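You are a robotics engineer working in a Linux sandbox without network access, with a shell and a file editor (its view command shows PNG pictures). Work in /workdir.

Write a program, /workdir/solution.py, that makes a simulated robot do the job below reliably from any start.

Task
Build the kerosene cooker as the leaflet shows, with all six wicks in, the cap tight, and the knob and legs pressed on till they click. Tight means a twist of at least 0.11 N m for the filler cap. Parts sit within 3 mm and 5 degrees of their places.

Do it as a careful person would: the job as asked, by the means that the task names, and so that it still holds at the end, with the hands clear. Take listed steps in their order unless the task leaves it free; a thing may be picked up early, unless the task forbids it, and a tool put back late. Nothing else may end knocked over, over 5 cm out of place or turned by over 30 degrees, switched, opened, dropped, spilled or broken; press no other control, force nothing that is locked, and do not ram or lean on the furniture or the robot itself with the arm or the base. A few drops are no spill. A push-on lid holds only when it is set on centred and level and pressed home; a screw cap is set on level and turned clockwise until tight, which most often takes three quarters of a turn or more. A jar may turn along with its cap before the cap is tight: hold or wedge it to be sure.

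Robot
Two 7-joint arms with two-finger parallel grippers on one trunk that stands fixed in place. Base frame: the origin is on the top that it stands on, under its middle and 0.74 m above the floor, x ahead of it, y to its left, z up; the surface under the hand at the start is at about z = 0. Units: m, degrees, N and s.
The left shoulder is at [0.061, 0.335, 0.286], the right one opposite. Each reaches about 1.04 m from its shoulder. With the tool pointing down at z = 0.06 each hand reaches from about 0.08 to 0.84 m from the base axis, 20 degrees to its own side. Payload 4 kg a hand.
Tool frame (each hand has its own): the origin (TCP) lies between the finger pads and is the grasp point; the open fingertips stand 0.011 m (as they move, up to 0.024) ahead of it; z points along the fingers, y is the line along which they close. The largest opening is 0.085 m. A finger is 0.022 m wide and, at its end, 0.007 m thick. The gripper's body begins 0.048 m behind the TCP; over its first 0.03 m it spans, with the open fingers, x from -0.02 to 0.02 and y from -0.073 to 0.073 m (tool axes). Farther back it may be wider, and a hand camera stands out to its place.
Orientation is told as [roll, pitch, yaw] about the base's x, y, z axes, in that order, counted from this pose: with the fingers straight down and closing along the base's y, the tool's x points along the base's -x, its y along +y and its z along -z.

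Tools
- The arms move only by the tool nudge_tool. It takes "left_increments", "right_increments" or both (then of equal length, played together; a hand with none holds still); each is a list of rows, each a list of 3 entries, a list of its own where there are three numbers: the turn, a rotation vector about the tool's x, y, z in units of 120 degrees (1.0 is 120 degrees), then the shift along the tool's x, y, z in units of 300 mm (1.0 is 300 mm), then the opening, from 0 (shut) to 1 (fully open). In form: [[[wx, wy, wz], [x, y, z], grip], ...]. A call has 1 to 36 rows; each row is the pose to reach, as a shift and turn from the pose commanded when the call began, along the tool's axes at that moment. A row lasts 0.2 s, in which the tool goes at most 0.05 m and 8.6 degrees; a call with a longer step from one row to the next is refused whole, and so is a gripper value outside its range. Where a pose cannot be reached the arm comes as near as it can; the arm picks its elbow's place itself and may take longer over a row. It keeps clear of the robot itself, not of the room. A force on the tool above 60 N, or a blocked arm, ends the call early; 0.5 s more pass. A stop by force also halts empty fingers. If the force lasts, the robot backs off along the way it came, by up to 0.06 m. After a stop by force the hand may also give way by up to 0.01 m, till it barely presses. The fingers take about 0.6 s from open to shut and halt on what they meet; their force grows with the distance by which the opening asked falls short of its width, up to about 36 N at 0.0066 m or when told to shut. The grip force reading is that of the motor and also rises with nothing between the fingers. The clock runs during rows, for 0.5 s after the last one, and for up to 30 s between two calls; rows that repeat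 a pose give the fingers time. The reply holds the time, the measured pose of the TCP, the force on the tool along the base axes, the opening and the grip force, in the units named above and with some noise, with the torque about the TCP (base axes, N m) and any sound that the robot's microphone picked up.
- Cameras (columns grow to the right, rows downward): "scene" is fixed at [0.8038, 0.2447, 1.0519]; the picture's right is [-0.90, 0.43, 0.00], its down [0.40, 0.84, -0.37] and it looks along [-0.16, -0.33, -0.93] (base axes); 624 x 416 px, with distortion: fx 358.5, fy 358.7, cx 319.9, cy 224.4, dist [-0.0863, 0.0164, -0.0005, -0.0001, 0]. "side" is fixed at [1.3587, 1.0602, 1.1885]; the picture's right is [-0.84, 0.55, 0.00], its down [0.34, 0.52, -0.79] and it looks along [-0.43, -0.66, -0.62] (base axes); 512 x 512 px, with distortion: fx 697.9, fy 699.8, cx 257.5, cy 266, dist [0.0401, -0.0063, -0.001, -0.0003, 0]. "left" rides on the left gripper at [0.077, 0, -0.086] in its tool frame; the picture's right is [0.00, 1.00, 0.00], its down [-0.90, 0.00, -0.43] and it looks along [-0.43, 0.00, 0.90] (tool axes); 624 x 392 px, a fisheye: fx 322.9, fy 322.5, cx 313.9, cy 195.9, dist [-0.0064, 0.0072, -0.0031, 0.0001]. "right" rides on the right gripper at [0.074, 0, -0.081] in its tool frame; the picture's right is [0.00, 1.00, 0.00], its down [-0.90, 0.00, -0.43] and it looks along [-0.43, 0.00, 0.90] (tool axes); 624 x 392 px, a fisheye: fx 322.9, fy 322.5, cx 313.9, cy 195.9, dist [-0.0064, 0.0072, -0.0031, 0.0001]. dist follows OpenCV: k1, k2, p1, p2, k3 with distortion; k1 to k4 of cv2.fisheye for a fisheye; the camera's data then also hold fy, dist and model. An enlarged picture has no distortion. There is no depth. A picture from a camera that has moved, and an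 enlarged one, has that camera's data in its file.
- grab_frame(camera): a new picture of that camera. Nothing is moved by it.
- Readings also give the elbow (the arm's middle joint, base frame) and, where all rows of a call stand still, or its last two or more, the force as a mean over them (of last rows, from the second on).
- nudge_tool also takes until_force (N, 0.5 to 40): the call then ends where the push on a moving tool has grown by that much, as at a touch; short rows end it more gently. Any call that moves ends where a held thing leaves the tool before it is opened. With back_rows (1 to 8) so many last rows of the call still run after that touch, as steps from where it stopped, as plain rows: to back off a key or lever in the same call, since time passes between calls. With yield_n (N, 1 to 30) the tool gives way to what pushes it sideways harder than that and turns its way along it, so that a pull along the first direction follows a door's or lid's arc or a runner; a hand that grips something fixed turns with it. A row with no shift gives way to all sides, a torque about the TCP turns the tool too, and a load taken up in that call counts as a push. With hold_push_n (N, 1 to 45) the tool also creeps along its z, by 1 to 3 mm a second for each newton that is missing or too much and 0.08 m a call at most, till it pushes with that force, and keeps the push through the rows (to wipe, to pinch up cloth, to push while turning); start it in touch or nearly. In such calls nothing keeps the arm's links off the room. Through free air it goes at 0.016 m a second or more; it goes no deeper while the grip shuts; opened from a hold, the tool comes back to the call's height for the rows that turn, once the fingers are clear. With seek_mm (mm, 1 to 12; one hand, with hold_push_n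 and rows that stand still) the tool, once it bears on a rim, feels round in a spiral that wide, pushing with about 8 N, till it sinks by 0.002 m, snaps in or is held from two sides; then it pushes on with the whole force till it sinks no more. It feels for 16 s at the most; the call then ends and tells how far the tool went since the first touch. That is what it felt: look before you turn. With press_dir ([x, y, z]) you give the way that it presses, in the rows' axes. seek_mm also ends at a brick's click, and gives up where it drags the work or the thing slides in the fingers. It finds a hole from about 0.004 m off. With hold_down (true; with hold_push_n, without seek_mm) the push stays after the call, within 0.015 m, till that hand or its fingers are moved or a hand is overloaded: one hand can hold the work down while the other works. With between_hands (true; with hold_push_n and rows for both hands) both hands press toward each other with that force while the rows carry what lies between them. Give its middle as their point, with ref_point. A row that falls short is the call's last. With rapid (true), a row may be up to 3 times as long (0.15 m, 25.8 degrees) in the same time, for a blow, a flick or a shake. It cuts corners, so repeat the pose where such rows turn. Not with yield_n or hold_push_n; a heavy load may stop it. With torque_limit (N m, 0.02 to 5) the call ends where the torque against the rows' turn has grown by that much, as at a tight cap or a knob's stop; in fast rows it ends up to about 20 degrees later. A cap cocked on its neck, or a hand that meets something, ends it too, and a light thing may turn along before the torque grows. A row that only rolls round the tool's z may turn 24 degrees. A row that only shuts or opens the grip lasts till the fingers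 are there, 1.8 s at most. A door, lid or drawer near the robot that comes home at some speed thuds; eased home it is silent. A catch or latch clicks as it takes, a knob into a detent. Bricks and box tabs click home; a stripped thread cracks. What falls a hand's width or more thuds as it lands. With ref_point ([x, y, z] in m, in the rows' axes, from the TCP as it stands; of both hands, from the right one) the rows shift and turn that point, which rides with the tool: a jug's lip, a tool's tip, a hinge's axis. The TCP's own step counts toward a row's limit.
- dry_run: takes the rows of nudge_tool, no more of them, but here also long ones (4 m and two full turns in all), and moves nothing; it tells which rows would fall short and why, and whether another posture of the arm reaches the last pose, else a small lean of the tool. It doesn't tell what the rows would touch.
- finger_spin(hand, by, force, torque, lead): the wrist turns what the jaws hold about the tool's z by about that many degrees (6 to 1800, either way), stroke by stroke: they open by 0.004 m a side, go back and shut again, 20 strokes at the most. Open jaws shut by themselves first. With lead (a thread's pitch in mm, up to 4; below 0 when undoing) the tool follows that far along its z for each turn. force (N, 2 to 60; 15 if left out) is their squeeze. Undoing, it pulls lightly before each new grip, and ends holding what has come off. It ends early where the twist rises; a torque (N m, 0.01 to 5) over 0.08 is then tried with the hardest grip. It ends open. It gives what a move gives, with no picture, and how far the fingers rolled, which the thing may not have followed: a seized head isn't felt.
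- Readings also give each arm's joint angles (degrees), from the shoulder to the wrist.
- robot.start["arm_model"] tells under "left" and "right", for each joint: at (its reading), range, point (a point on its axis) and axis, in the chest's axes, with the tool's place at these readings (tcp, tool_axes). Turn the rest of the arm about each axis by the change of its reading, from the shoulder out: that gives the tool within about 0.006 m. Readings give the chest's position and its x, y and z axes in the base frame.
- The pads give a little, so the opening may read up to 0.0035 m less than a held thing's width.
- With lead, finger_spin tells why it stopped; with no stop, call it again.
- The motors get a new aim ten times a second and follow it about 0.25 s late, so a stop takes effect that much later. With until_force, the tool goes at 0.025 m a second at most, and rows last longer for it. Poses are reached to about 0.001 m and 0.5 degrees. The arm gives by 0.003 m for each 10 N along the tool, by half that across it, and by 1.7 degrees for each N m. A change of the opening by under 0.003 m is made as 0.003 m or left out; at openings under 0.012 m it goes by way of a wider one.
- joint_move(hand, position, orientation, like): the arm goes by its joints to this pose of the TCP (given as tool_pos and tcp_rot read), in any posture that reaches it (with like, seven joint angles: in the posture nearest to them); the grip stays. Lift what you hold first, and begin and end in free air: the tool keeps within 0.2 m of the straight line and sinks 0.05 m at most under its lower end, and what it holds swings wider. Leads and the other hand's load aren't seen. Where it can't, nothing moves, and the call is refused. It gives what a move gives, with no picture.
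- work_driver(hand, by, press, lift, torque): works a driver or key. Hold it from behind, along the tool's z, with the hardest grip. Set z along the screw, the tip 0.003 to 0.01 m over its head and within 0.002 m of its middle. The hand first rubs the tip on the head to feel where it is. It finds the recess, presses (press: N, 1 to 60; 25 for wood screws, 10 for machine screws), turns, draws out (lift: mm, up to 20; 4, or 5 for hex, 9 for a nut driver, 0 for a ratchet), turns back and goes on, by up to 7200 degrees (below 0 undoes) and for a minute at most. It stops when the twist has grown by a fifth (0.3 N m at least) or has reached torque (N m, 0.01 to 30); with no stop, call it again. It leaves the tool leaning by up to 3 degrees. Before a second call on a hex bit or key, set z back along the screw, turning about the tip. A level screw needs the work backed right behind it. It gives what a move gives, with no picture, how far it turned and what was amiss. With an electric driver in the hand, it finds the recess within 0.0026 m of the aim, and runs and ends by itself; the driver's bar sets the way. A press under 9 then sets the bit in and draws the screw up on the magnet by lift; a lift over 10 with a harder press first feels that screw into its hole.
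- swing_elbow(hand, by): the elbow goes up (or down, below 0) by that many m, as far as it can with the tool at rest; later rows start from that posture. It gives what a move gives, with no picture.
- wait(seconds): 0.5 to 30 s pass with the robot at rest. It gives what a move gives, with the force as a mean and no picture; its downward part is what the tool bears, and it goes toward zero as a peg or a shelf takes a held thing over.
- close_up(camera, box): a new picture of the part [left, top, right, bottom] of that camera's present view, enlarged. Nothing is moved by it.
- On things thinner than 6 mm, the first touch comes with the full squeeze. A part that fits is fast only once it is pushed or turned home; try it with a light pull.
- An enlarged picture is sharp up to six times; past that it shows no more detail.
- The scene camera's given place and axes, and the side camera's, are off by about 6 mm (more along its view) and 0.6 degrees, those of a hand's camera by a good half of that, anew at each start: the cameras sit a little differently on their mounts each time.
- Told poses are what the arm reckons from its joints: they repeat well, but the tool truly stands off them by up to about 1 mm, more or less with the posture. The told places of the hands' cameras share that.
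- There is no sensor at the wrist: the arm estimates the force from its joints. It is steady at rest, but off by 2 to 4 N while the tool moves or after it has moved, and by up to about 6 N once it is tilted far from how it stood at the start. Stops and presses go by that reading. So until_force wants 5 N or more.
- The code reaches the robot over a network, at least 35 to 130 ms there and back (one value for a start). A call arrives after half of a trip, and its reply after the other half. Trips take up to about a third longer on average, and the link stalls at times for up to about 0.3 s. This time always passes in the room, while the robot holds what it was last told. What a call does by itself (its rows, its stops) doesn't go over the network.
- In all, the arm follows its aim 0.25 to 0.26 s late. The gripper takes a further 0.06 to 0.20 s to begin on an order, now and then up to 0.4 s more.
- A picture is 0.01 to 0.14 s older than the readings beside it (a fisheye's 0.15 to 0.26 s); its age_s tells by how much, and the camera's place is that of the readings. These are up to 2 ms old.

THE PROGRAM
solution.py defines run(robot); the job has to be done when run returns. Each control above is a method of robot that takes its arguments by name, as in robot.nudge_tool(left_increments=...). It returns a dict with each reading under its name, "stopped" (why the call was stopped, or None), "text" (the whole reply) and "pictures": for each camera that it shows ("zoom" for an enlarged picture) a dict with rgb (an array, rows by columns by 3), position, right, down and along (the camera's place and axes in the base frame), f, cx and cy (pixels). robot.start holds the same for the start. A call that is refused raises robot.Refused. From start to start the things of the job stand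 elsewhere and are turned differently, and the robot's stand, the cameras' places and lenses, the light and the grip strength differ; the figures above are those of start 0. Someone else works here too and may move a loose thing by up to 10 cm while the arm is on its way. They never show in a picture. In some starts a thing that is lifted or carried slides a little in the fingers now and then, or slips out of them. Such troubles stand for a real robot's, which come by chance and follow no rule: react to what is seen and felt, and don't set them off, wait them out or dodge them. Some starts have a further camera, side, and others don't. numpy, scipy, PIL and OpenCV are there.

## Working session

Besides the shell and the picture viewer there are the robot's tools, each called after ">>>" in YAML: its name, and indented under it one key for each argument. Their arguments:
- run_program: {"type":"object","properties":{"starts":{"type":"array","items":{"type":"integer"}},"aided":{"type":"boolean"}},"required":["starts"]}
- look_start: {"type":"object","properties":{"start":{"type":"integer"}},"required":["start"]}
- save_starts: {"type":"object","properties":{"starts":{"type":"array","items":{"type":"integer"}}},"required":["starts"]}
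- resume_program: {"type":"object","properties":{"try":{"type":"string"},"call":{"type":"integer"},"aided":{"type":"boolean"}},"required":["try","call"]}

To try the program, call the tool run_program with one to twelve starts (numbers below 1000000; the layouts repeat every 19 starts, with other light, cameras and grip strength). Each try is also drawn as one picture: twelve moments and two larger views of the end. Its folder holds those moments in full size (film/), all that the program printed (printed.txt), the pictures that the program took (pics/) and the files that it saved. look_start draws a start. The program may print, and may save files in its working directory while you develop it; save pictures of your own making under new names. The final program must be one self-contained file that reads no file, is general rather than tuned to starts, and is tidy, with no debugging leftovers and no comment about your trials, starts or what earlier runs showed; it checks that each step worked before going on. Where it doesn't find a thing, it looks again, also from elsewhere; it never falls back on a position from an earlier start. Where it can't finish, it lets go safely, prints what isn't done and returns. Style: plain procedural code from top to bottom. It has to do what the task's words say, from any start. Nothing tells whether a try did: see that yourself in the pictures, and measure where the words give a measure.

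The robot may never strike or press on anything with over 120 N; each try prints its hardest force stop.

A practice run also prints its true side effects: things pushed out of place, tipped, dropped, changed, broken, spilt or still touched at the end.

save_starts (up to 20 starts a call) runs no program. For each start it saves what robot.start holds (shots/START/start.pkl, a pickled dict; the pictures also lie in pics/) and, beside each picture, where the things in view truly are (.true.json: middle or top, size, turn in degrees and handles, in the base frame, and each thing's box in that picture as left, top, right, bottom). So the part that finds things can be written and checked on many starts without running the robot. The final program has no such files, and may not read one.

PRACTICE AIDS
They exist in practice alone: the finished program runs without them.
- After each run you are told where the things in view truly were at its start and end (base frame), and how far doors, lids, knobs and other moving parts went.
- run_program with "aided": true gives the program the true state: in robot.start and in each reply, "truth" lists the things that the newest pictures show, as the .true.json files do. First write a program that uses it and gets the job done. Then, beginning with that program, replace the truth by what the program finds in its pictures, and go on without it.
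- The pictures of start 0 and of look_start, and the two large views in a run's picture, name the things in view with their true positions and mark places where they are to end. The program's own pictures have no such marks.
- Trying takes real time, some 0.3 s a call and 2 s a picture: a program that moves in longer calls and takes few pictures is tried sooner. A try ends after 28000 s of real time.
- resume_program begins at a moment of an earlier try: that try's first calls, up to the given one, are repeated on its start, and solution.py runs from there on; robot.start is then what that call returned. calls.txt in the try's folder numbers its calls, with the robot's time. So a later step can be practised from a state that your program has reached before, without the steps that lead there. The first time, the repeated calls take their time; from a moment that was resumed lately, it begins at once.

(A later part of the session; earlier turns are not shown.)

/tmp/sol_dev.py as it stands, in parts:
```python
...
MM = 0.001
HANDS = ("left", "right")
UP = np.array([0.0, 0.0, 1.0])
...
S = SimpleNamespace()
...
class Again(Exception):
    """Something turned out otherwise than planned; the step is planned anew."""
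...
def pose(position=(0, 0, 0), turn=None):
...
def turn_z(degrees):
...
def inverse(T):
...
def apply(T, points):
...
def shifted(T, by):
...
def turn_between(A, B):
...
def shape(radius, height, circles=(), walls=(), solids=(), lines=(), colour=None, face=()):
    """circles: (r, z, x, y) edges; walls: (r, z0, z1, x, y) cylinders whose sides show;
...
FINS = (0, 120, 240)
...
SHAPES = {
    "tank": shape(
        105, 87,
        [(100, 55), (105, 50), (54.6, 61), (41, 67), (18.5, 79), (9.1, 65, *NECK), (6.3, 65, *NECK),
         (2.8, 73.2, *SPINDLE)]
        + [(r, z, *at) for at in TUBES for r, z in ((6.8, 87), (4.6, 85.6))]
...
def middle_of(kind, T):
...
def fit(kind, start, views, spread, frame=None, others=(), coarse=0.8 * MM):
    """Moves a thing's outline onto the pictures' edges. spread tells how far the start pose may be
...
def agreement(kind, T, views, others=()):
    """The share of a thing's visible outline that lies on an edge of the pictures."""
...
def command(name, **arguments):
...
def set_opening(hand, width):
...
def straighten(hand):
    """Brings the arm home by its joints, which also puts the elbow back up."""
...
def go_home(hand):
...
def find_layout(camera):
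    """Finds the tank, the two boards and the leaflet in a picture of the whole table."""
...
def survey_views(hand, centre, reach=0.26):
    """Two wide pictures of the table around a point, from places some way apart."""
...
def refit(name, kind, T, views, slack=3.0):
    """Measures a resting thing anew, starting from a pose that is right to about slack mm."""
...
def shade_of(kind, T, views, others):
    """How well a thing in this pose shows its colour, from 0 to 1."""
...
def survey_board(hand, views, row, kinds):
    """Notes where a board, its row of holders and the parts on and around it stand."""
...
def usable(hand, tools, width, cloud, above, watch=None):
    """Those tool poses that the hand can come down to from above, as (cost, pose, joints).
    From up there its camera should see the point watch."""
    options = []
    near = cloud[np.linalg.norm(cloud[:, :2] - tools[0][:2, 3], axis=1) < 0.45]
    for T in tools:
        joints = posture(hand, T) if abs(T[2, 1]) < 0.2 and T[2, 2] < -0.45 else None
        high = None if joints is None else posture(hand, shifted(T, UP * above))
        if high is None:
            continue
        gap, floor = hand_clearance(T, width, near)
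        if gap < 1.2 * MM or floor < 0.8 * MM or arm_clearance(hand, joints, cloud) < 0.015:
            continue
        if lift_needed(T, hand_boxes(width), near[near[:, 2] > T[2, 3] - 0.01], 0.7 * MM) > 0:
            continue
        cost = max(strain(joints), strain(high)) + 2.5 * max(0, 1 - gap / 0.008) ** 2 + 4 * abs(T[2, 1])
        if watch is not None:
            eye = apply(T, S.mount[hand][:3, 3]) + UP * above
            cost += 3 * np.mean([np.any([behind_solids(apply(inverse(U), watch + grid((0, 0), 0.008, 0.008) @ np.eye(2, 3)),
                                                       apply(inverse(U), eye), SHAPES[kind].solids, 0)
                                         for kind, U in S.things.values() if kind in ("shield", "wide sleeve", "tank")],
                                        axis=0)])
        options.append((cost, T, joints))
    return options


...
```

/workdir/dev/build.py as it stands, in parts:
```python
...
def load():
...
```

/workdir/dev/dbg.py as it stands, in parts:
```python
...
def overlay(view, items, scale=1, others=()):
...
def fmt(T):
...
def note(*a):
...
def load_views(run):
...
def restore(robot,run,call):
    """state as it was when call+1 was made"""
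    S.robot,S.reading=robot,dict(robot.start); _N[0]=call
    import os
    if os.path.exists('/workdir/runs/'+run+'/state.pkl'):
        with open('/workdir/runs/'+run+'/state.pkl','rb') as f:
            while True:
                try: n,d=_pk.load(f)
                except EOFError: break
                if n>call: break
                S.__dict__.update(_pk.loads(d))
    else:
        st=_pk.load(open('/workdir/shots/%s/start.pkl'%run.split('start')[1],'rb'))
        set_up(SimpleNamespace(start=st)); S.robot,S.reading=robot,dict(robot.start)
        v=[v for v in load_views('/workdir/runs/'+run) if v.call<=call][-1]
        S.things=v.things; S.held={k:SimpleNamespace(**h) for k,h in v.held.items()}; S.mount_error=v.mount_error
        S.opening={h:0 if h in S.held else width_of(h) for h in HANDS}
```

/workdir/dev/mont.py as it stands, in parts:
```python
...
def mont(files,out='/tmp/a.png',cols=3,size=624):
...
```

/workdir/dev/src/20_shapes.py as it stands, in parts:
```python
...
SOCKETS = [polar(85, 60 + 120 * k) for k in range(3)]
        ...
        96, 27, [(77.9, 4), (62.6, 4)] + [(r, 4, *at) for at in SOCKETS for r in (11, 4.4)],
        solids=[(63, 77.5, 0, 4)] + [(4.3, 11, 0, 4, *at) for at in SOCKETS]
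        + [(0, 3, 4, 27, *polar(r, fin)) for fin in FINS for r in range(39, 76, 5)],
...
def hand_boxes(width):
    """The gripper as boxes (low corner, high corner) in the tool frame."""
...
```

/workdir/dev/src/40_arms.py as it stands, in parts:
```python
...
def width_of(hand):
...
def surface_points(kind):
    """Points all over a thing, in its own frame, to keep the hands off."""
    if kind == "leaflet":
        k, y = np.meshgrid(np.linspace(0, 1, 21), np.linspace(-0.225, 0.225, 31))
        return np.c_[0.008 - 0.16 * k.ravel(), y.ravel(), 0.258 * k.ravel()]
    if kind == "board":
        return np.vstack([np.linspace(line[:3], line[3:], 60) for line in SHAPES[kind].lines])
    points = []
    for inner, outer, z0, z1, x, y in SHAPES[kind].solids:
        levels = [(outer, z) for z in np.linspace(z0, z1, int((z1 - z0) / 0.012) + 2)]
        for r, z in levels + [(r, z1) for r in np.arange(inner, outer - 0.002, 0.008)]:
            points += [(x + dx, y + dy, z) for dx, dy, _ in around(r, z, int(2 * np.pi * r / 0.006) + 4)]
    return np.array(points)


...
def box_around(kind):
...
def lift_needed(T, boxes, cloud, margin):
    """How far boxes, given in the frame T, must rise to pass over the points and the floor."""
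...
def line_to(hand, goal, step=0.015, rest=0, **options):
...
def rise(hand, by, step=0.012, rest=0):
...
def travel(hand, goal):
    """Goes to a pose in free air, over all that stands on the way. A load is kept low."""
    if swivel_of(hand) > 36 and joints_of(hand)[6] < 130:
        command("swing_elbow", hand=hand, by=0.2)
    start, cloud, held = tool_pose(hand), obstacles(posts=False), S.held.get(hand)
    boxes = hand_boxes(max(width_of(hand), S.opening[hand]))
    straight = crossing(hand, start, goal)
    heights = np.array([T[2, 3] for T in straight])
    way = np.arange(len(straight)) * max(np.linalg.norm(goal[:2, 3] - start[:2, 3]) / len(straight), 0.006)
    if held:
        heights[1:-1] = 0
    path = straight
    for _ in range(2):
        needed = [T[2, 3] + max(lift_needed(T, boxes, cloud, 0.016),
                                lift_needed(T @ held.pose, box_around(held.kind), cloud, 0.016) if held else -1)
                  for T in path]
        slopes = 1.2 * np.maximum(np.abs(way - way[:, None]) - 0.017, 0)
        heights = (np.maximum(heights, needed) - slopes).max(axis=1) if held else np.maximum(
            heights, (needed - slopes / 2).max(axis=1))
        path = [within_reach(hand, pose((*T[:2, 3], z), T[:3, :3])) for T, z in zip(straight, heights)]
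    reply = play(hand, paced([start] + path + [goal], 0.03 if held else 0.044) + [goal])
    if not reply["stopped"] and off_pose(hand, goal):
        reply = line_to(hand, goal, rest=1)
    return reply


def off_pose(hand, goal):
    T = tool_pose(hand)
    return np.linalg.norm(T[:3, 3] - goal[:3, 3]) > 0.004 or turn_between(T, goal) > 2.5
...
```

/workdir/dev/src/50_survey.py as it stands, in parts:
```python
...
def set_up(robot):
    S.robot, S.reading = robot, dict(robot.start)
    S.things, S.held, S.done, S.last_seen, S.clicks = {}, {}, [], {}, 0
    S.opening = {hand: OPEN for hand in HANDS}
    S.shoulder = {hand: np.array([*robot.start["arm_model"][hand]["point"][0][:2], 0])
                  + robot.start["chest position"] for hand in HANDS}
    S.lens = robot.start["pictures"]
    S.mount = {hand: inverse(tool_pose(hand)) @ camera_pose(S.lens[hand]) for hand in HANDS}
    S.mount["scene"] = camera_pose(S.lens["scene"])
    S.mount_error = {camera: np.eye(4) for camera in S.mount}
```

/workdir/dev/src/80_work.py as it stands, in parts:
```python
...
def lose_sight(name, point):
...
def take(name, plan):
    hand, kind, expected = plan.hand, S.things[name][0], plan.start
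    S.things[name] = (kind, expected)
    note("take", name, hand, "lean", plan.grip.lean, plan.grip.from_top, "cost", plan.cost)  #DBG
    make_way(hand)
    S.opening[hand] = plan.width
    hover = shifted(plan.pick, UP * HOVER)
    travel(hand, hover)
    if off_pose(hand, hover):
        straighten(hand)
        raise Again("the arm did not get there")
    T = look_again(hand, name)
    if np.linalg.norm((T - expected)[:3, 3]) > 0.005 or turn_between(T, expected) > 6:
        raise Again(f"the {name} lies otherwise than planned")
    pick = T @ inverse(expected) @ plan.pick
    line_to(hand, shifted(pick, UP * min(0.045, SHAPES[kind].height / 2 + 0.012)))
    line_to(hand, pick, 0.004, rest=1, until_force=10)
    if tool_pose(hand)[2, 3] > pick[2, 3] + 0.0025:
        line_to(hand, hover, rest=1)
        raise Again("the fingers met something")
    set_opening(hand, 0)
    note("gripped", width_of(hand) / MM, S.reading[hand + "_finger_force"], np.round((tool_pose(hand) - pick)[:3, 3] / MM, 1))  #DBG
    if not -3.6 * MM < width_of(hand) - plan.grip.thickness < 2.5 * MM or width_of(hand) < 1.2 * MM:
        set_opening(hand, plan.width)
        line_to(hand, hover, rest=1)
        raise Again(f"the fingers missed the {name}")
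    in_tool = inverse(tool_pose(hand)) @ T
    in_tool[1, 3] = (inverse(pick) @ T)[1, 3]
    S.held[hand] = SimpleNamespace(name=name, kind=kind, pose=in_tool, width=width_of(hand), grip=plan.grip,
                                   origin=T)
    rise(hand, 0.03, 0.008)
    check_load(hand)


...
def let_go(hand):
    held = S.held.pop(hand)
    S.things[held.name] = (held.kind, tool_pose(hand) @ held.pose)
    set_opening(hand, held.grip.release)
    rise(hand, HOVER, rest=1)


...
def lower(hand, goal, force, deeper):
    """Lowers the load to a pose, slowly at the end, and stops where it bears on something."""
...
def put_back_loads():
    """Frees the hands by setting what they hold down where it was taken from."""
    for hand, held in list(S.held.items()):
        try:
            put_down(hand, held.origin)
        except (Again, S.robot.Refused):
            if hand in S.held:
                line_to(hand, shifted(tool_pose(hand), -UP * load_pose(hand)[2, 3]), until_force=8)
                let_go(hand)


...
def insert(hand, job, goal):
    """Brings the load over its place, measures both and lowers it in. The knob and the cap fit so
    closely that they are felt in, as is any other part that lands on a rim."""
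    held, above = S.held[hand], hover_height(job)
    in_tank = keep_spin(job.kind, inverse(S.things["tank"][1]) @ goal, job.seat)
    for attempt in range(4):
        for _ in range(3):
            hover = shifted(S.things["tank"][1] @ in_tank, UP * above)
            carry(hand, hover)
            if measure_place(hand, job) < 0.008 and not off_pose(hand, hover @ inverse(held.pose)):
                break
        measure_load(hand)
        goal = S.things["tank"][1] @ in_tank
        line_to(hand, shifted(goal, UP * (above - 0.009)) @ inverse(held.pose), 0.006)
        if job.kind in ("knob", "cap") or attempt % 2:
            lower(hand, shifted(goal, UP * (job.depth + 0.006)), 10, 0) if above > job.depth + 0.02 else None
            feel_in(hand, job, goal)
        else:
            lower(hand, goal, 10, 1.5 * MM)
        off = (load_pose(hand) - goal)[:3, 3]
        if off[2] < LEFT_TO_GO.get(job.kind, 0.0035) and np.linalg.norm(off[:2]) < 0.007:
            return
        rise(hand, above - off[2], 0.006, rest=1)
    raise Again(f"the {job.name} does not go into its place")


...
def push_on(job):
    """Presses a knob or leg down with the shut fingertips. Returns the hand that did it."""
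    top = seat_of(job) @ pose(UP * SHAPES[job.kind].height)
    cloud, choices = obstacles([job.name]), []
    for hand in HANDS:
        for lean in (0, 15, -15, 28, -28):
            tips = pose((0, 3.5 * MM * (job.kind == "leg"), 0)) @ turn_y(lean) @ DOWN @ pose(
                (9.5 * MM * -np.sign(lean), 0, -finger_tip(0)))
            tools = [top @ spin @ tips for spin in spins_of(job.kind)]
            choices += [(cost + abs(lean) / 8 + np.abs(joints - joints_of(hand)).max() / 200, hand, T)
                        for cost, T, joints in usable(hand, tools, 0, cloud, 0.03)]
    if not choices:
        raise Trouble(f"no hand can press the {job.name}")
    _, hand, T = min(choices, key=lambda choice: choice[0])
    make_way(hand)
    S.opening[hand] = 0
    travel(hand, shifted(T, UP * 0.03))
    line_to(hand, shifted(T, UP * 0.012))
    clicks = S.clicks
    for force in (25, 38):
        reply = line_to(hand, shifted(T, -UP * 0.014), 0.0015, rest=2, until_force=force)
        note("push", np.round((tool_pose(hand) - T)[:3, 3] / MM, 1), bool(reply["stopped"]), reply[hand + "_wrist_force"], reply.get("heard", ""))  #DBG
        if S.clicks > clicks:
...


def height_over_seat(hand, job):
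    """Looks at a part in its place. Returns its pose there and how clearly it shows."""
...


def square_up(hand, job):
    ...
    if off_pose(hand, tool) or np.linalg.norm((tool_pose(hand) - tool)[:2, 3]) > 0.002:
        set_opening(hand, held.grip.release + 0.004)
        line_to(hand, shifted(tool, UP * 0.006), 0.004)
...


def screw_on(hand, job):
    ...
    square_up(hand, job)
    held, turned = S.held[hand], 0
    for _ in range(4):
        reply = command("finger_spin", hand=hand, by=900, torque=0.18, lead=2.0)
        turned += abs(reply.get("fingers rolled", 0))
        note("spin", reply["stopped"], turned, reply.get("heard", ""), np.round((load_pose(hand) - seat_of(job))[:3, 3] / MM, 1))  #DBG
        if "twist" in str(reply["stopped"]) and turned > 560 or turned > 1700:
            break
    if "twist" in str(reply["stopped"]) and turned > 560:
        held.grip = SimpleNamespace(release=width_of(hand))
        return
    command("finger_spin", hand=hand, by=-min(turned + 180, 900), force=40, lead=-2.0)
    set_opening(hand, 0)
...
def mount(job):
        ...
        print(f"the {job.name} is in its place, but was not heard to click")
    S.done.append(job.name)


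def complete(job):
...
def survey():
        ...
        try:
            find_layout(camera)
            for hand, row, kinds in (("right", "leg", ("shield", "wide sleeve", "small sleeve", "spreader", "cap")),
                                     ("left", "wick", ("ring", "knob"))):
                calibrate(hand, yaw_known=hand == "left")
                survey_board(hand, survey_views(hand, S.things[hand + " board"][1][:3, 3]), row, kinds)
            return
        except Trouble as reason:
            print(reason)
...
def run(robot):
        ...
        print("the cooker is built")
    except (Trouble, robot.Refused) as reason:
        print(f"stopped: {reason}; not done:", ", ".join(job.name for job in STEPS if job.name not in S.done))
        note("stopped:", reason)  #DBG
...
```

>>> resume_program:
  try: "014_start0"
  call: 67
  aided: true

```text
start 0: the program ran to its end; ended at 370 s after 23 calls; force stops 0; side effects: none; picture: runs/017_start0/film.png
truly, at the start (base frame, m): cooker tank middle [0.609, -0.059, 0.044], turned -110.0 degrees; wick middle [0.664, 0.151, 0.029], turned 86.0 degrees; wick middle [0.667, 0.191, 0.029], turned 86.0 degrees; wick middle [0.67, 0.231, 0.029], turned 86.0 degrees; wick middle [0.673, 0.271, 0.029], turned 86.0 degrees; wick middle [0.676, 0.311, 0.029], turned 86.0 degrees; wick middle [0.678, 0.351, 0.029], turned 86.0 degrees; small flame sleeve middle [0.668, -0.494, 0.042], turned 123.0 degrees; wide flame sleeve middle [0.556, -0.289, 0.047], turned 89.0 degrees; heat shield middle [0.548, -0.475, 0.059], turned 78.0 degrees; flame spreader middle [0.672, -0.368, 0.022], turned 89.0 degrees; pan ring middle [0.487, 0.218, 0.023], turned 174.0 degrees; filler cap middle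 [0.673, -0.254, 0.018], turned -152.0 degrees; wick knob middle [0.593, 0.34, 0.018], turned -119.0 degrees; cooker leg middle [0.448, -0.438, 0.07], turned 89.0 degrees; cooker leg middle [0.449, -0.368, 0.07], turned 89.0 degrees
truly, at the end (base frame, m): cooker tank middle [0.607, -0.059, 0.044], turned -110.0 degrees; wick middle [0.664, 0.151, 0.029], turned 86.0 degrees; wick middle [0.667, 0.191, 0.029], turned 86.0 degrees; wick middle [0.67, 0.231, 0.029], turned 86.0 degrees; wick middle [0.673, 0.271, 0.029], turned 86.0 degrees; wick middle [0.676, 0.311, 0.029], turned 86.0 degrees; wick middle [0.678, 0.351, 0.029], turned 86.0 degrees; small flame sleeve middle [0.668, -0.494, 0.042], turned 123.0 degrees; wide flame sleeve middle [0.556, -0.289, 0.047], turned 89.0 degrees; heat shield middle [0.548, -0.475, 0.059], turned 78.0 degrees; flame spreader middle [0.672, -0.368, 0.022], turned 89.0 degrees; pan ring middle [0.487, 0.218, 0.023], turned 174.0 degrees; filler cap middle [0.528, -0.03, 0.066], turned -111.0 degrees; wick knob middle [0.621, -0.143, 0.07], turned -124.0 degrees; cooker leg middle [0.448, -0.438, 0.07], turned 89.0 degrees; cooker leg middle [0.449, -0.368, 0.07], turned 89.0 degrees
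[('tank', -110.0, 0.044), (' cap', -111.0, 0.066)]
undo None -90.0 [('tank', -110.0, 0.044), (' cap', -22.0, 0.066)]
0.05 the twist at the wrist rose to the torque asked fo 68.0  [('tank', -110.0, 0.044), (' cap', -90.0, 0.066)]
0.08 the twist at the wrist rose to the torque asked fo 2.0  [('tank', -110.0, 0.044), (' cap', -93.0, 0.066)]
0.11 the twist at the wrist rose to the torque asked fo 2.0  [('tank', -110.0, 0.044), (' cap', -97.0, 0.066)]
0.14 the twist at the wrist rose to the torque asked fo 2.0  [('tank', -110.0, 0.044), (' cap', -104.0, 0.066)]
0.18 the twist at the wrist rose to the torque asked fo 2.0  [('tank', -110.0, 0.044), (' cap', -108.0, 0.066)]
0.18 the twist at the wrist rose to the torque asked fo 2.0  [('tank', -110.0, 0.044), (' cap', -111.0, 0.066)]
0.24 the twist at the wrist rose to the torque asked fo 1.0  [('tank', -110.0, 0.044), (' cap', -111.0, 0.066)]
0.3 the twist at the wrist rose to the torque asked fo 1.0  [('tank', -110.0, 0.044), (' cap', -110.0, 0.066)]
0.4 None 120.0  [('tank', -110.0, 0.044), (' cap', -111.0, 0.066)]
0.55 None 120.0  [('tank', -110.0, 0.044), (' cap', -111.0, 0.066)]
```

```bash
cd /workdir/dev
cat > t26.py <<'E'
import build,pickle,sys,re
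M=build.load(); globals().update(M.__dict__)
from mont import mont
ims=[]
for r in sys.argv[1:]:
    V=load_views('/workdir/runs/'+r); S.mount_error=V[13].mount_error; S.held={}
    T=V[13].things['leaflet'][1]
    vs=[V[i] for i in (5,6,11,12)]
    U,sh=fit('leaflet',T,vs,(10,10,0.1,0.1,0.1,1.5),pose(T[:3,3]),coarse=5*MM)
    print(r,fmt(T),fmt(inverse(T)@U),round(sh,2),round(agreement('leaflet',T,vs),2), np.round((V[13].things['tank'][1]-V[1].things['tank'][1])[:2,3]*1000))
    if len(ims)<8: ims+=[overlay(v,[('leaflet',U)]) for v in vs]
mont(ims,cols=4,size=320)
E
python3 t26.py 014_start1 014_start0 014_start9 014_start5 014_start17 011_start12 011_start2 011_start3
```

```text
014_start1 [300.1 -88.9 0.0] tilt 0.0 hd 0 yaw 54.9 [-0.8 -5.3 0.0] tilt 0.0 hd 69 yaw -0.7 0.8 0.62 [-2. -3.]
014_start0 [364.0 -3.3 0.0] tilt 0.0 hd 0 yaw 2.9 [-3.3 15.9 0.0] tilt 0.0 hd -20 yaw 0.1 0.75 0.46 [-3. 13.]
014_start9 [286.0 -16.0 0.0] tilt 0.0 hd 0 yaw -6.0 [20.5 5.7 0.0] tilt 0.0 hd 83 yaw 1.6 0.54 0.16 [12. -6.]
014_start5 [340.0 -4.3 0.0] tilt 0.0 hd 0 yaw -1.9 [9.2 22.2 0.0] tilt 0.0 hd -20 yaw 1.4 0.7 0.26 [10. 24.]
014_start17 [292.4 -22.1 0.0] tilt 0.0 hd 0 yaw -6.7 [2.3 -5.2 0.0] tilt 0.1 hd 90 yaw -0.5 0.76 0.34 [ 1. -9.]
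011_start12 [294.2 -19.9 0.0] tilt 0.0 hd 0 yaw 7.2 [-5.1 9.2 0.0] tilt 0.1 hd 78 yaw -0.2 0.49 0.44 [-10.   7.]
011_start2 [354.0 2.4 0.0] tilt 0.0 hd 0 yaw -3.0 [-11.3 11.1 0.0] tilt 0.1 hd -56 yaw -1.3 0.75 0.28 [-18.  16.]
011_start3 [360.0 72.3 0.0] tilt 0.0 hd 0 yaw -7.2 [-0.1 -21.5 0.0] tilt 0.1 hd 78 yaw -1.1 0.81 0.35 [ -3. -19.]
```

View /tmp/a.png

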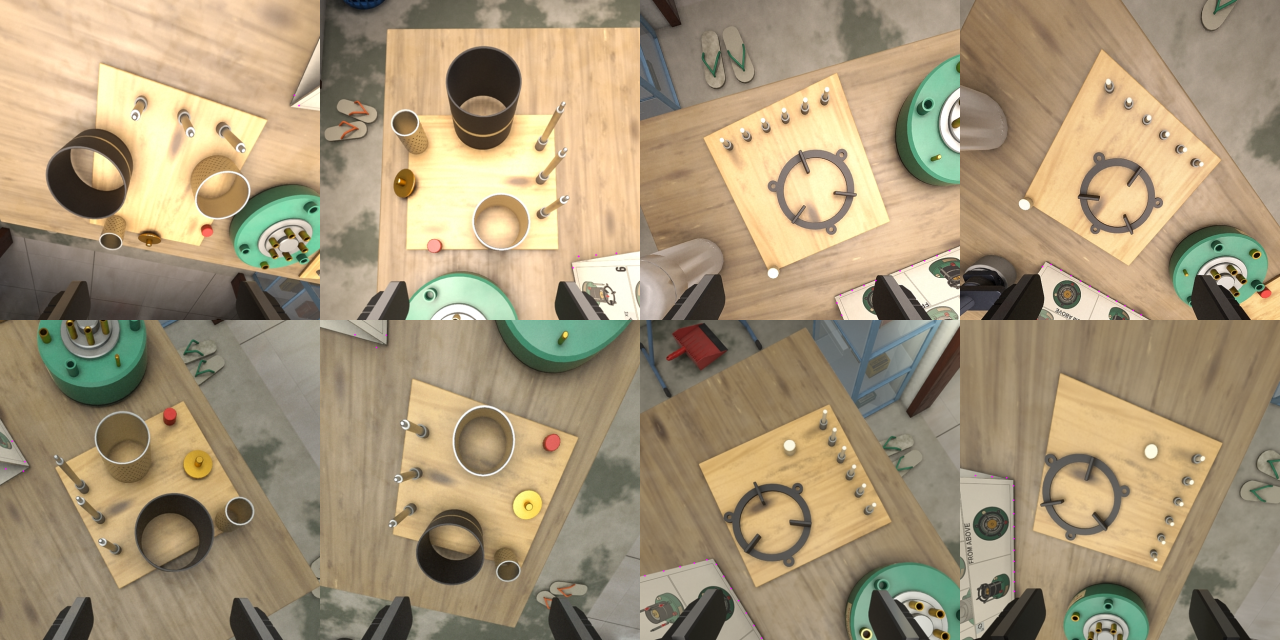

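```bash
cd /workdir/dev && cat moved.py; python3 moved.py 014_start0 014_start5 014_start9 014_start17 2>&1 | tail -20; grep -E "take ring|ring is|find ring|examine ring|look ring" ../runs/014_start9/notes.txt | cut -c1-150; grep -E "spreader" ../runs/014_start5/notes.txt | cut -c1-150
```

```text
import build,sys; M=build.load(); globals().update(M.__dict__)
for run in sys.argv[1:]:
    V=load_views('/workdir/runs/'+run); last={}
    for i,v in enumerate(V):
        for t in v.truth or []:
            if t['name'] in('wick','cooker leg'): continue
            c=np.array(t['centre'])
            if t['name'] in last and np.linalg.norm(c-last[t['name']][0])>.004 and c[2]<.062 and last[t['name']][0][2]<.062:
                print(run,t['name'],'v%d->v%d'%(last[t['name']][1],i),'calls',V[last[t['name']][1]].call,v.call,last[t['name']][0],c,'tool',None if v.tool is None else np.round(v.tool[:3,3],3))
            last[t['name']]=(c,i)
014_start9 filler cap v19->v20 calls 64 70 [ 0.406 -0.133  0.009] [0.506 0.269 0.041] tool [0.511 0.288 0.052]
014_start9 filler cap v20->v21 calls 70 77 [0.506 0.269 0.041] [0.506 0.269 0.022] tool [0.5   0.262 0.16 ]
014_start9 filler cap v23->v24 calls 81 87 [0.506 0.269 0.022] [0.505 0.248 0.036] tool [0.51  0.262 0.054]
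014_start9 filler cap v24->v25 calls 87 93 [0.505 0.248 0.036] [0.506 0.25  0.018] tool [0.506 0.248 0.09 ]
014_start17 filler cap v19->v20 calls 63 69 [ 0.381 -0.074  0.009] [ 0.641 -0.114  0.04 ] tool [ 0.646 -0.094  0.051]
014_start17 filler cap v20->v21 calls 69 76 [ 0.641 -0.114  0.04 ] [ 0.643 -0.112  0.022] tool [ 0.64  -0.121  0.159]
014_start17 filler cap v23->v24 calls 82 89 [ 0.643 -0.112  0.022] [ 0.642 -0.051  0.027] tool [ 0.646 -0.066  0.042]
014_start17 filler cap v24->v25 calls 89 97 [ 0.642 -0.051  0.027] [ 0.642 -0.052  0.009] tool [ 0.64  -0.051  0.081]
014_start17 cooker tank v27->v28 calls 105 112 [0.493 0.045 0.044] [0.488 0.046 0.044] tool [0.572 0.045 0.138]
014_start17 small flame sleeve v57->v58 calls 213 220 [ 0.663 -0.413  0.025] [ 0.582 -0.152  0.06 ] tool [ 0.59  -0.161  0.076]
014_start17 small flame sleeve v58->v59 calls 220 227 [ 0.582 -0.152  0.06 ] [ 0.583 -0.153  0.042] tool [ 0.583 -0.153  0.131]
[313 t675 r1203 v85] take ring left lean 0 True cost 0.6
[316 t682 r1214 v86] second look ring 0.539 0.3 [396.7 398.9 9.3] tilt 0.3 hd -18 yaw 5.5
[316 t682 r1214 v86] again: the ring is not where it was
[320 t690 r1229 v88] find ring 0.689 [395.8 398.8 9.2] tilt 0.1 hd -59 yaw 4.6
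[324 t698 r1243 v90] examine ring 0.686 0.598 [395.7 399.0 9.5] tilt 0.1 hd -107 yaw 4.6
[324 t698 r1243 v90] take ring left lean 0 True cost 1.116
[326 t703 r1249 v91] look ring 0.624 [395.9 398.4 9.9] tilt 0.1 hd -37 yaw 4.5 [ 0.2 -0.6  0.4]
[18 t44 r75 v6] spreader 0.383 [715.5 -345.0 3.7] tilt 15.7 hd -3 yaw -2.7
[183 t422 r737 v52] take spreader right lean 15 True cost 1.381
[185 t426 r745 v53] look spreader 0.836 [712.3 -344.3 7.2] tilt 22.5 hd -2 yaw 177.1 [-3.3  0.7  3.5]
[185 t426 r745 v53] again: the spreader lies otherwise than planned
[185 t426 r745 v53] take spreader right lean 15 True cost 2.2
[187 t428 r749 v54] look spreader 0.78 [711.9 -343.5 7.0] tilt 22.7 hd -2 yaw 177.8 [-0.4  0.7 -0.1]
[199 t447 r786 v57] seat spreader 0.866 [ 0.1  0.5 -0.3] 0.145
```

```bash
cd /workdir/dev && python3 show.py 014_start9 2 620 86 91; grep -h -E "look (ring|shield|wide|small|spreader|leg)" ../runs/014_start*/notes.txt | awk '{ if ($7 ~ /^[0-9]\./) print $6,$7; else print $6,$8}' | sort | awk '{a[$1]=a[$1]" "$2} END{for(k in a) print k,a[k]}'; python3 moved.py 011_start0 011_start2 011_start3 011_start12 | cut -c1-170
```

```text
small  0.667 0.686 0.727 0.735 0.77 0.829
leg  0.726 0.756 0.794 0.825 0.827 0.835 0.836 0.836 0.854 0.858 0.872 0.886
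spreader  0.78 0.798 0.836 0.868 0.891
ring  0.562 0.593 0.624 0.653
shield  0.806 0.873 0.893 0.894
wide  0.812 0.817 0.833 0.836
look  0.539 0.54
011_start2 wick knob v13->v14 calls 34 40 [0.474 0.435 0.011] [0.432 0.366 0.037] tool [0.428 0.352 0.055]
011_start2 wick knob v14->v15 calls 40 48 [0.432 0.366 0.037] [0.433 0.367 0.018] tool [0.432 0.365 0.091]
011_start3 cooker tank v27->v28 calls 82 90 [ 0.528 -0.078  0.044] [ 0.53  -0.077  0.054] tool [ 0.61  -0.075  0.109]
011_start3 cooker tank v28->v29 calls 90 92 [ 0.53  -0.077  0.054] [ 0.571 -0.09   0.044] tool [ 0.61  -0.075  0.241]
011_start3 cooker tank v69->v70 calls 173 179 [ 0.571 -0.09   0.044] [ 0.577 -0.092  0.058] tool [ 0.654 -0.117  0.112]
011_start3 cooker tank v70->v71 calls 179 181 [ 0.577 -0.092  0.058] [ 0.605 -0.107  0.044] tool [ 0.645 -0.123  0.221]
011_start3 small flame sleeve v70->v71 calls 179 181 [ 0.66  -0.417  0.042] [ 0.659 -0.437  0.042] tool [ 0.645 -0.123  0.221]
011_start3 wide flame sleeve v70->v71 calls 179 181 [ 0.552 -0.268  0.047] [ 0.553 -0.287  0.047] tool [ 0.645 -0.123  0.221]
011_start3 heat shield v70->v71 calls 179 181 [ 0.546 -0.416  0.059] [ 0.544 -0.434  0.059] tool [ 0.645 -0.123  0.221]
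011_start3 flame spreader v70->v71 calls 179 181 [ 0.701 -0.332  0.022] [ 0.7   -0.35   0.022] tool [ 0.645 -0.123  0.221]
```

View /tmp/a.png

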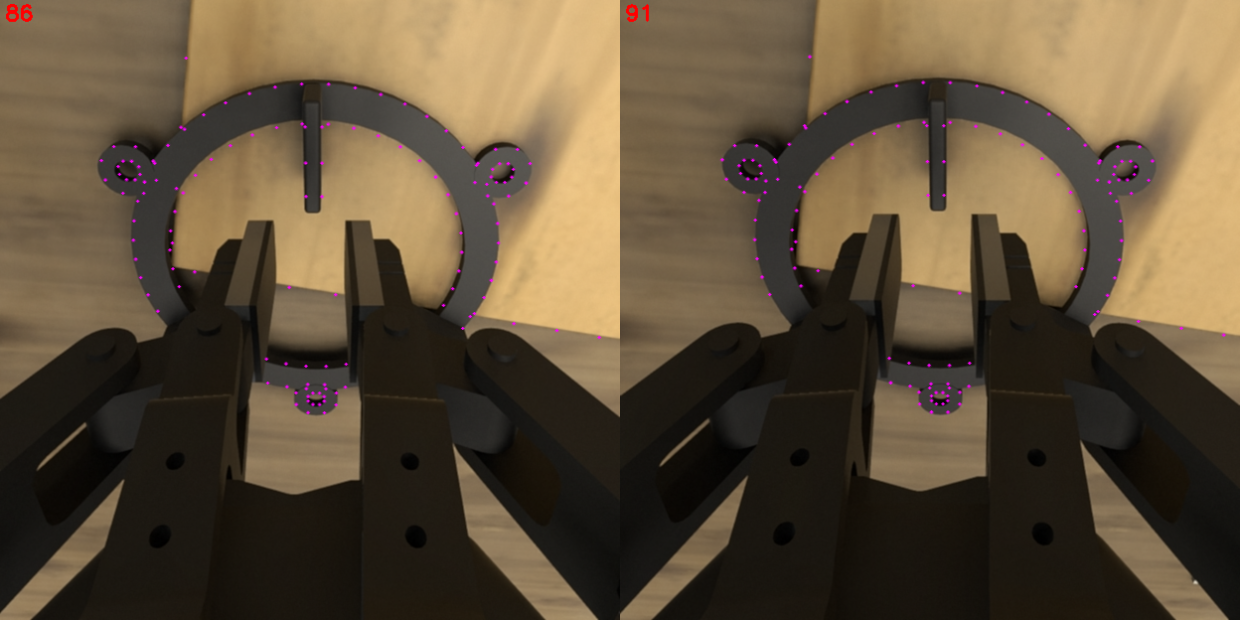

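```bash
cd /workdir/dev && python3 - <<'E'
import re
def sub(f,a,b):
    s=open('src/'+f).read(); assert s.count(a)==1,(f,a,s.count(a)); open('src/'+f,'w').write(s.replace(a,b))
sub('20_shapes.py',"solids=[(63, 77.5, 0, 4)] + [(4.3, 11, 0, 4, *at) for at in SOCKETS]","solids=[(63, 77.5, 0, 4.6)] + [(4.8, 10.8, 0, 4.6, *at) for at in SOCKETS]")
sub('40_arms.py',"k, y = np.meshgrid(np.linspace(0, 1, 21), np.linspace(-0.225, 0.225, 31))","k, y = np.meshgrid(np.linspace(0, 1.06, 22), np.linspace(-0.225, 0.225, 31))")
sub('40_arms.py',"boxes = hand_boxes(max(width_of(hand), S.opening[hand]))","boxes = np.vstack([hand_boxes(width_of(hand)), hand_boxes(S.opening[hand])])")
sub('40_arms.py',"""max(lift_needed(T, boxes, cloud, 0.016),
                                lift_needed(T @ held.pose, box_around(held.kind), cloud, 0.016) if held else -1)""","""max(lift_needed(T, boxes, cloud, margin),
                                lift_needed(T @ held.pose, box_around(held.kind), cloud, margin) if held else -1)""")
sub('40_arms.py',"    path = straight\n","    path, margin = straight, 0.016 + 0.03 * S.bumps\n")
sub('40_arms.py',"""    if not reply["stopped"] and off_pose(hand, goal):
        reply = line_to(hand, goal, rest=1)
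    return reply
""","""    if not reply["stopped"] and off_pose(hand, goal):
        reply = line_to(hand, goal, rest=1)
    if reply["stopped"] and "left the tool" not in reply["stopped"]:
        S.bumps += 1
        rise(hand, 0.05)
        raise (Again if S.bumps < 3 else Trouble)(f"the {hand} hand met something on its way")
""")
sub('50_survey.py',"S.things, S.held, S.done, S.last_seen, S.clicks = {}, {}, [], {}, 0","S.things, S.held, S.done, S.last_seen, S.clicks, S.bumps = {}, {}, [], {}, 0, 0")
E
cat > t27.py <<'E'
import build,pickle,sys,re
M=build.load(); globals().update(M.__dict__)
for r in sys.argv[1:]:
    V=load_views('/workdir/runs/'+r); S.held={}
    for l in open('/workdir/runs/'+r+'/notes.txt'):
        m=re.match(r'\[\d+ t\d+ r\d+ v(\d+)\] (second )?look ring',l)
        if m:
            v=V[int(m[1])]; S.mount_error=v.mount_error; S.things=v.things
            T,sh=refit('ring','ring',v.things['ring'][1],[v]); print(r,m[1],round(sh,2),fmt(T),shade_of('ring',T,[v],[]))
E
python3 t27.py 014_start0 014_start5 014_start9 014_start17; grep -h -o "stopped in row [0-9]* ([a-z]* hand): [^;(]*" ../runs/*/trace.txt | sed -e 's/.*hand): //' -e 's/[0-9.]\+/N/g' | sort | uniq -c;  grep -h -o "'[^']*short[^']*'" ../runs/*/trace.txt | sed -e 's/[0-9.]\+/N/g' | sort | uniq -c | head
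```

```text
014_start0 73 0.57 [489.1 227.2 9.4] tilt 0.0 hd -88 yaw -156.8 1.0
014_start0 73 0.57 [489.1 227.2 9.4] tilt 0.0 hd -88 yaw -156.8 1.0
014_start5 74 0.68 [505.7 192.4 9.4] tilt 0.0 hd -24 yaw 164.4 0.9777136
014_start9 86 0.58 [395.6 398.8 9.6] tilt 0.2 hd -26 yaw 4.6 0.15715322
014_start9 91 0.68 [395.9 398.4 10.0] tilt 0.2 hd -33 yaw 4.5 0.13902223
014_start17 87 0.64 [470.7 344.5 9.6] tilt 0.1 hd 45 yaw -3.4 0.8408669
     14 it sank and bears again, or is held from two sides
     38 the force on the tool changed by as much as was asked
     11 the force on the tool passed its limit at N N 
      5 the held thing left the tool
      4 'left hand out of reach, approached as far as the arm can: row N (row N: joint N at its end (N is at the shoulder); short by N m and N degrees)'
      4 'left hand out of reach, approached as far as the arm can: row N (row N: joint N, N at its end (N is at the shoulder); short by N m and N degrees)'
```

```bash
cd /workdir/dev && cat > t27.py <<'E'
import build,pickle,sys,re
M=build.load(); globals().update(M.__dict__)
data=[]
for r in sys.argv[1:]:
    V=load_views('/workdir/runs/'+r); S.held={}
    for l in open('/workdir/runs/'+r+'/notes.txt'):
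        m=re.match(r'\[\d+ t\d+ r\d+ v(\d+)\] (look ring|seat ring)',l)
        if m:
            i=int(m[1]); v=V[i]; S.mount_error=v.mount_error; S.things=v.things
            T,sh=fit('ring',v.things['ring'][1],[v],(3,3,2,1,1,2),coarse=1.2*MM); data.append((v,T)); print(r,i,round(sh,2))
full=SHAPES['ring']
def score(circles=(),lines=()):
    SHAPES['e']=shape(96,27,circles,lines=lines); SHAPES['e'].solids=full.solids
    out=[]
    for v,T in data:
        S.mount_error=v.mount_error; out.append(agreement('e',T,[v]))
    return round(np.mean(out),2)
for name,f,vals in (('outer',lambda r,z:dict(circles=[(r,z)]),np.arange(77,79.1,.4)),('inner',lambda r,z:dict(circles=[(r,z)]),np.arange(61.4,63.9,.4)),
   ('eye',lambda r,z:dict(circles=[(r,z,*at) for at in SOCKETS]),np.arange(10.2,11.9,.3)),('hole',lambda r,z:dict(circles=[(r,z,*at) for at in SOCKETS]),np.arange(3.5,5.4,.3))):
    for z in (3.5,4.3,5): print(name,z,[(round(r,1),score(**f(r,z))) for r in vals])
for z in (24.5,25.5,26.5,27.3): print('fin',z,[(y,score(lines=[(*apply(turn_z(fin),(38,s*y,z)),*apply(turn_z(fin),(75,s*y,z))) for fin in FINS for s in(1,-1)])) for y in (2.2,2.5,2.8,3.1)])
v,T=data[0]; S.mount_error=v.mount_error
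cv2.imwrite('/tmp/a.png',overlay(v,[('ring',T)],2)[100:900,100:1150])
E
python3 t27.py 014_start0 014_start5 014_start9 014_start17
```

```text
014_start0 73 0.72
014_start0 76 0.66
014_start5 74 0.75
014_start5 77 0.7
014_start9 91 0.71
014_start9 94 0.63
014_start17 87 0.72
014_start17 90 0.68
outer 3.5 [(77.0, 0.0), (77.4, 0.34), (77.8, 0.77), (78.2, 0.78), (78.6, 0.5), (79.0, 0.28)]
outer 4.3 [(77.0, 0.25), (77.4, 0.54), (77.8, 0.73), (78.2, 0.51), (78.6, 0.25), (79.0, 0.17)]
outer 5 [(77.0, 0.4), (77.4, 0.61), (77.8, 0.55), (78.2, 0.33), (78.6, 0.17), (79.0, 0.15)]
inner 3.5 [(61.4, 0.33), (61.8, 0.41), (62.2, 0.45), (62.6, 0.46), (63.0, 0.44), (63.4, 0.0), (63.8, 0.0)]
inner 4.3 [(61.4, 0.39), (61.8, 0.41), (62.2, 0.42), (62.6, 0.44), (63.0, 0.5), (63.4, 0.66), (63.8, 0.84)]
inner 5 [(61.4, 0.41), (61.8, 0.41), (62.2, 0.42), (62.6, 0.49), (63.0, 0.57), (63.4, 0.68), (63.8, 0.68)]
eye 3.5 [(10.2, 0.0), (10.5, 0.56), (10.8, 0.72), (11.1, 0.77), (11.4, 0.68), (11.7, 0.5)]
eye 4.3 [(10.2, 0.36), (10.5, 0.56), (10.8, 0.71), (11.1, 0.68), (11.4, 0.51), (11.7, 0.33)]
eye 5 [(10.2, 0.42), (10.5, 0.58), (10.8, 0.63), (11.1, 0.53), (11.4, 0.4), (11.7, 0.28)]
hole 3.5 [(3.5, 0.32), (3.8, 0.41), (4.1, 0.52), (4.4, 0.6), (4.7, 0.59), (5.0, 0.56), (5.3, 0.0)]
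hole 4.3 [(3.5, 0.25), (3.8, 0.38), (4.1, 0.55), (4.4, 0.7), (4.7, 0.65), (5.0, 0.42), (5.3, 0.22)]
hole 5 [(3.5, 0.26), (3.8, 0.35), (4.1, 0.46), (4.4, 0.54), (4.7, 0.52), (5.0, 0.4), (5.3, 0.25)]
fin 24.5 [(2.2, 0.23), (2.5, 0.2), (2.8, 0.4), (3.1, 0.44)]
fin 25.5 [(2.2, 0.41), (2.5, 0.37), (2.8, 0.46), (3.1, 0.43)]
fin 26.5 [(2.2, 0.44), (2.5, 0.44), (2.8, 0.47), (3.1, 0.39)]
fin 27.3 [(2.2, 0.48), (2.5, 0.52), (2.8, 0.51), (3.1, 0.37)]
```

View /tmp/a.png

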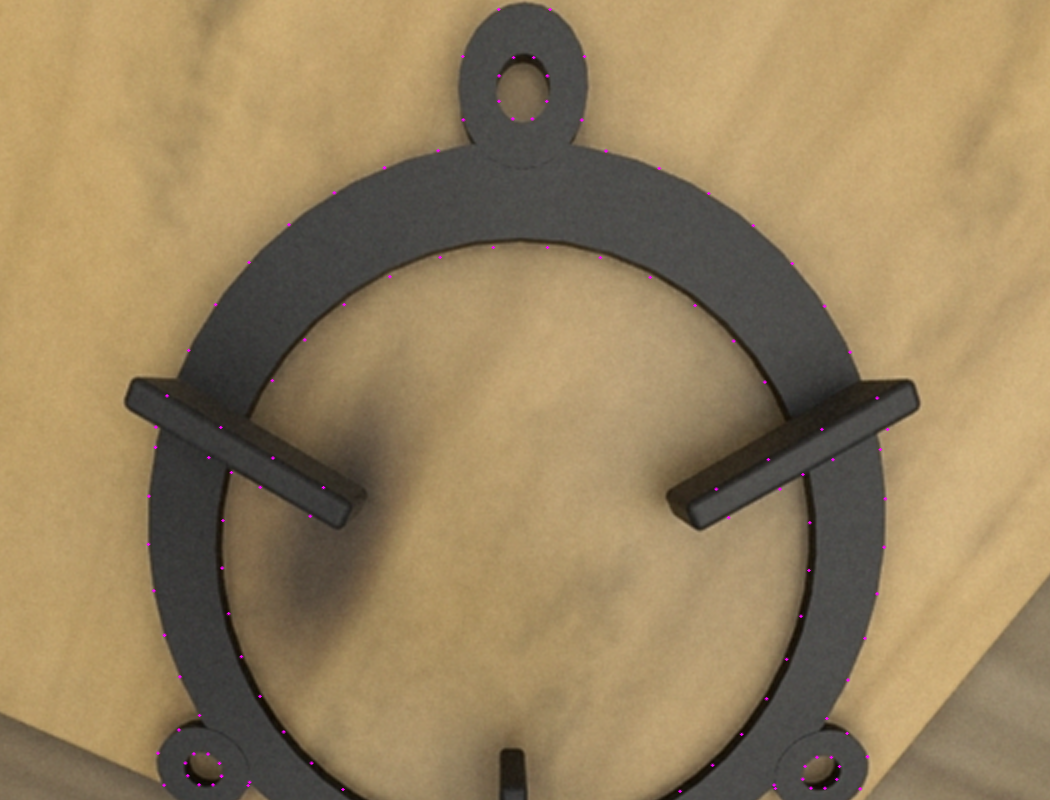

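```bash
cd /workdir/dev && cat > ed.py <<'E'
def sub(f,a,b):
    import glob
    p=glob.glob('/workdir/dev/src/%s*'%f)[0]
    s=open(p).read(); assert s.count(a)==1,(f,a,s.count(a)); open(p,'w').write(s.replace(a,b))
E
python3 - <<'E'
from ed import sub
sub('20',"[(77.9, 4), (62.6, 4)]","[(77.9, 4), (64, 4), (63.9, 0)]")
sub('20',"solids=[(63, 77.5, 0, 4.6)]","solids=[(64.1, 77.5, 0, 4.6)]")
sub('20',"(37, y, 26.5)), *apply(turn_z(fin), (76, y, 26.5)))","(37, y, 26.8)), *apply(turn_z(fin), (76, y, 26.8)))")
sub('20',"for y in (-2.8, 2.8)]","for y in (-2.7, 2.7)]")
E
python3 t27.py 014_start0 014_start5 014_start9 014_start17 | cut -c1-150 | awk 'NR<=8 || /^fin|4.3 /'
```

```text
014_start0 73 0.84
014_start0 76 0.81
014_start5 74 0.84
014_start5 77 0.81
014_start9 91 0.79
014_start9 94 0.72
014_start17 87 0.82
014_start17 90 0.75
outer 4.3 [(77.0, 0.2), (77.4, 0.48), (77.8, 0.74), (78.2, 0.59), (78.6, 0.29), (79.0, 0.18)]
inner 4.3 [(61.4, 0.38), (61.8, 0.41), (62.2, 0.4), (62.6, 0.41), (63.0, 0.48), (63.4, 0.63), (63.8, 0.84)]
eye 4.3 [(10.2, 0.32), (10.5, 0.52), (10.8, 0.68), (11.1, 0.7), (11.4, 0.56), (11.7, 0.37)]
hole 4.3 [(3.5, 0.26), (3.8, 0.38), (4.1, 0.56), (4.4, 0.7), (4.7, 0.65), (5.0, 0.43), (5.3, 0.22)]
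fin 24.5 [(2.2, 0.24), (2.5, 0.27), (2.8, 0.42), (3.1, 0.41)]
fin 25.5 [(2.2, 0.42), (2.5, 0.43), (2.8, 0.47), (3.1, 0.39)]
fin 26.5 [(2.2, 0.43), (2.5, 0.47), (2.8, 0.5), (3.1, 0.36)]
fin 27.3 [(2.2, 0.46), (2.5, 0.52), (2.8, 0.51), (3.1, 0.37)]
```

```bash
cd /workdir/dev && python3 - <<'E'
from ed import sub
sub('80',"""            find_layout(camera)
""","""            find_layout(camera)
            views = []
""")
sub('80',"""                survey_board(hand, survey_views(hand, S.things[hand + " board"][1][:3, 3]), row, kinds)
            return
        except Trouble as reason:""","""                views += survey_views(hand, S.things[hand + " board"][1][:3, 3])
                survey_board(hand, views[-2:], row, kinds)
            rough = S.things["leaflet"][1]
            T, share = fit("leaflet", rough, views, (10, 10, 0.1, 0.1, 0.1, 1.5), pose(rough[:3, 3]), coarse=5 * MM)
            note("leaflet", share, fmt(inverse(rough) @ T))  #DBG
            S.things["leaflet"] = ("leaflet", T if share > 0.4 else rough)
            return
        except (Again, Trouble) as reason:
            if S.bumps > 2:
                raise""")
sub('80',"""    held, turned = S.held[hand], 0
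    for _ in range(4):
        reply = command("finger_spin", hand=hand, by=900, torque=0.18, lead=2.0)
        turned += abs(reply.get("fingers rolled", 0))
""","""    turned = 0
    for _ in range(8):
        reply = command("finger_spin", hand=hand, by=max(800 - turned, 150), torque=0.2, lead=2.0)
        rolled = abs(reply.get("fingers rolled", 0))
        turned, tight = turned + rolled, "twist" in str(reply["stopped"]) and rolled < 15
""")
sub('80',"""        if "twist" in str(reply["stopped"]) and turned > 560 or turned > 1700:
            break
    if "twist" in str(reply["stopped"]) and turned > 560:
        held.grip = SimpleNamespace(release=width_of(hand))
        return
""","""        if tight or turned > 1500:
            break
    if tight and turned > 560:
        S.held[hand].release = width_of(hand)
        return
""")
sub('80',"""grip=plan.grip,
                                   origin=T)""","""grip=plan.grip,
                                   release=plan.grip.release, origin=T)""")
sub('80',"    set_opening(hand, held.grip.release)\n","    set_opening(hand, held.release)\n")
sub('80',"set_opening(hand, held.grip.release + 0.004)","set_opening(hand, held.release + 0.004)")
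sub('80',"""            lower(hand, shifted(goal, UP * (job.depth + 0.006)), 10, 0) if above > job.depth + 0.02 else None
""","""            if above > job.depth + 0.02:
                lower(hand, shifted(goal, UP * (job.depth + 0.006)), 10, 0)
""")
s=open('src/80_work.py').read().replace('height_over_seat','measure_seated'); open('src/80_work.py','w').write(s)
sub('80',"""        straighten(hand)
        raise Again("the arm did not get there")""","""        S.shunned.append(plan.pick)
        straighten(hand)
        raise Again("the arm did not get there")""")
sub('80',"""    pick = T @ inverse(expected) @ plan.pick
""","""    pick = T @ inverse(expected) @ plan.pick
    S.shunned.append(pick)
""")
sub('80',"""        raise Again(f"the fingers missed the {name}")""","""        lose_sight(name, middle_of(kind, T))""")
sub('70',"""        if watch is not None:
""","""        cost += 2 * sum(np.linalg.norm((T - U)[:3, 3]) < 0.008 and turn_between(T, U) < 20 for U in S.shunned)
        if watch is not None:
""")
sub('80',"""    S.done.append(job.name)
""","""    S.done.append(job.name)
    S.shunned.clear()
""")
sub('50',"S.things, S.held, S.done, S.last_seen, S.clicks, S.bumps = {}, {}, [], {}, 0, 0","S.things, S.held, S.done, S.last_seen, S.shunned = {}, {}, [], {}, []\n    S.clicks, S.bumps = 0, 0")
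sub('80',"""    for hand in HANDS:
        go_home(hand)
    note("end\"""","""    for hand in HANDS:
        try:
            go_home(hand)
        except (Again, Trouble, robot.Refused) as reason:
            print(reason)
    note("end\"""")
sub('80',"""        except (Again, S.robot.Refused):
            if hand in S.held:""","""        except (Again, Trouble, S.robot.Refused):
            if hand in S.held:""")
sub('80',"""    except (Trouble, robot.Refused) as reason:
        print(f"stopped""","""    except (Again, Trouble, robot.Refused) as reason:
        print(f"stopped""")
E
sed -i "s/^    import os$/    import os; S.shunned=[]; S.bumps=0/" dbg.py; python3 build.py; python3 t21.py 014_start1 2>&1 | tail -5 | cut -c1-200
```

```text
014_start1 shi 0.86 2 t0/0 | wid 0.72 2 t0/0 | sma 0.76 2 t0/0 | spr 0.55 1 t28/28 | cap 0.82 3 t0/0 | rin 0.58 10 t0/0 | kno 0.90 2 t0/0
```

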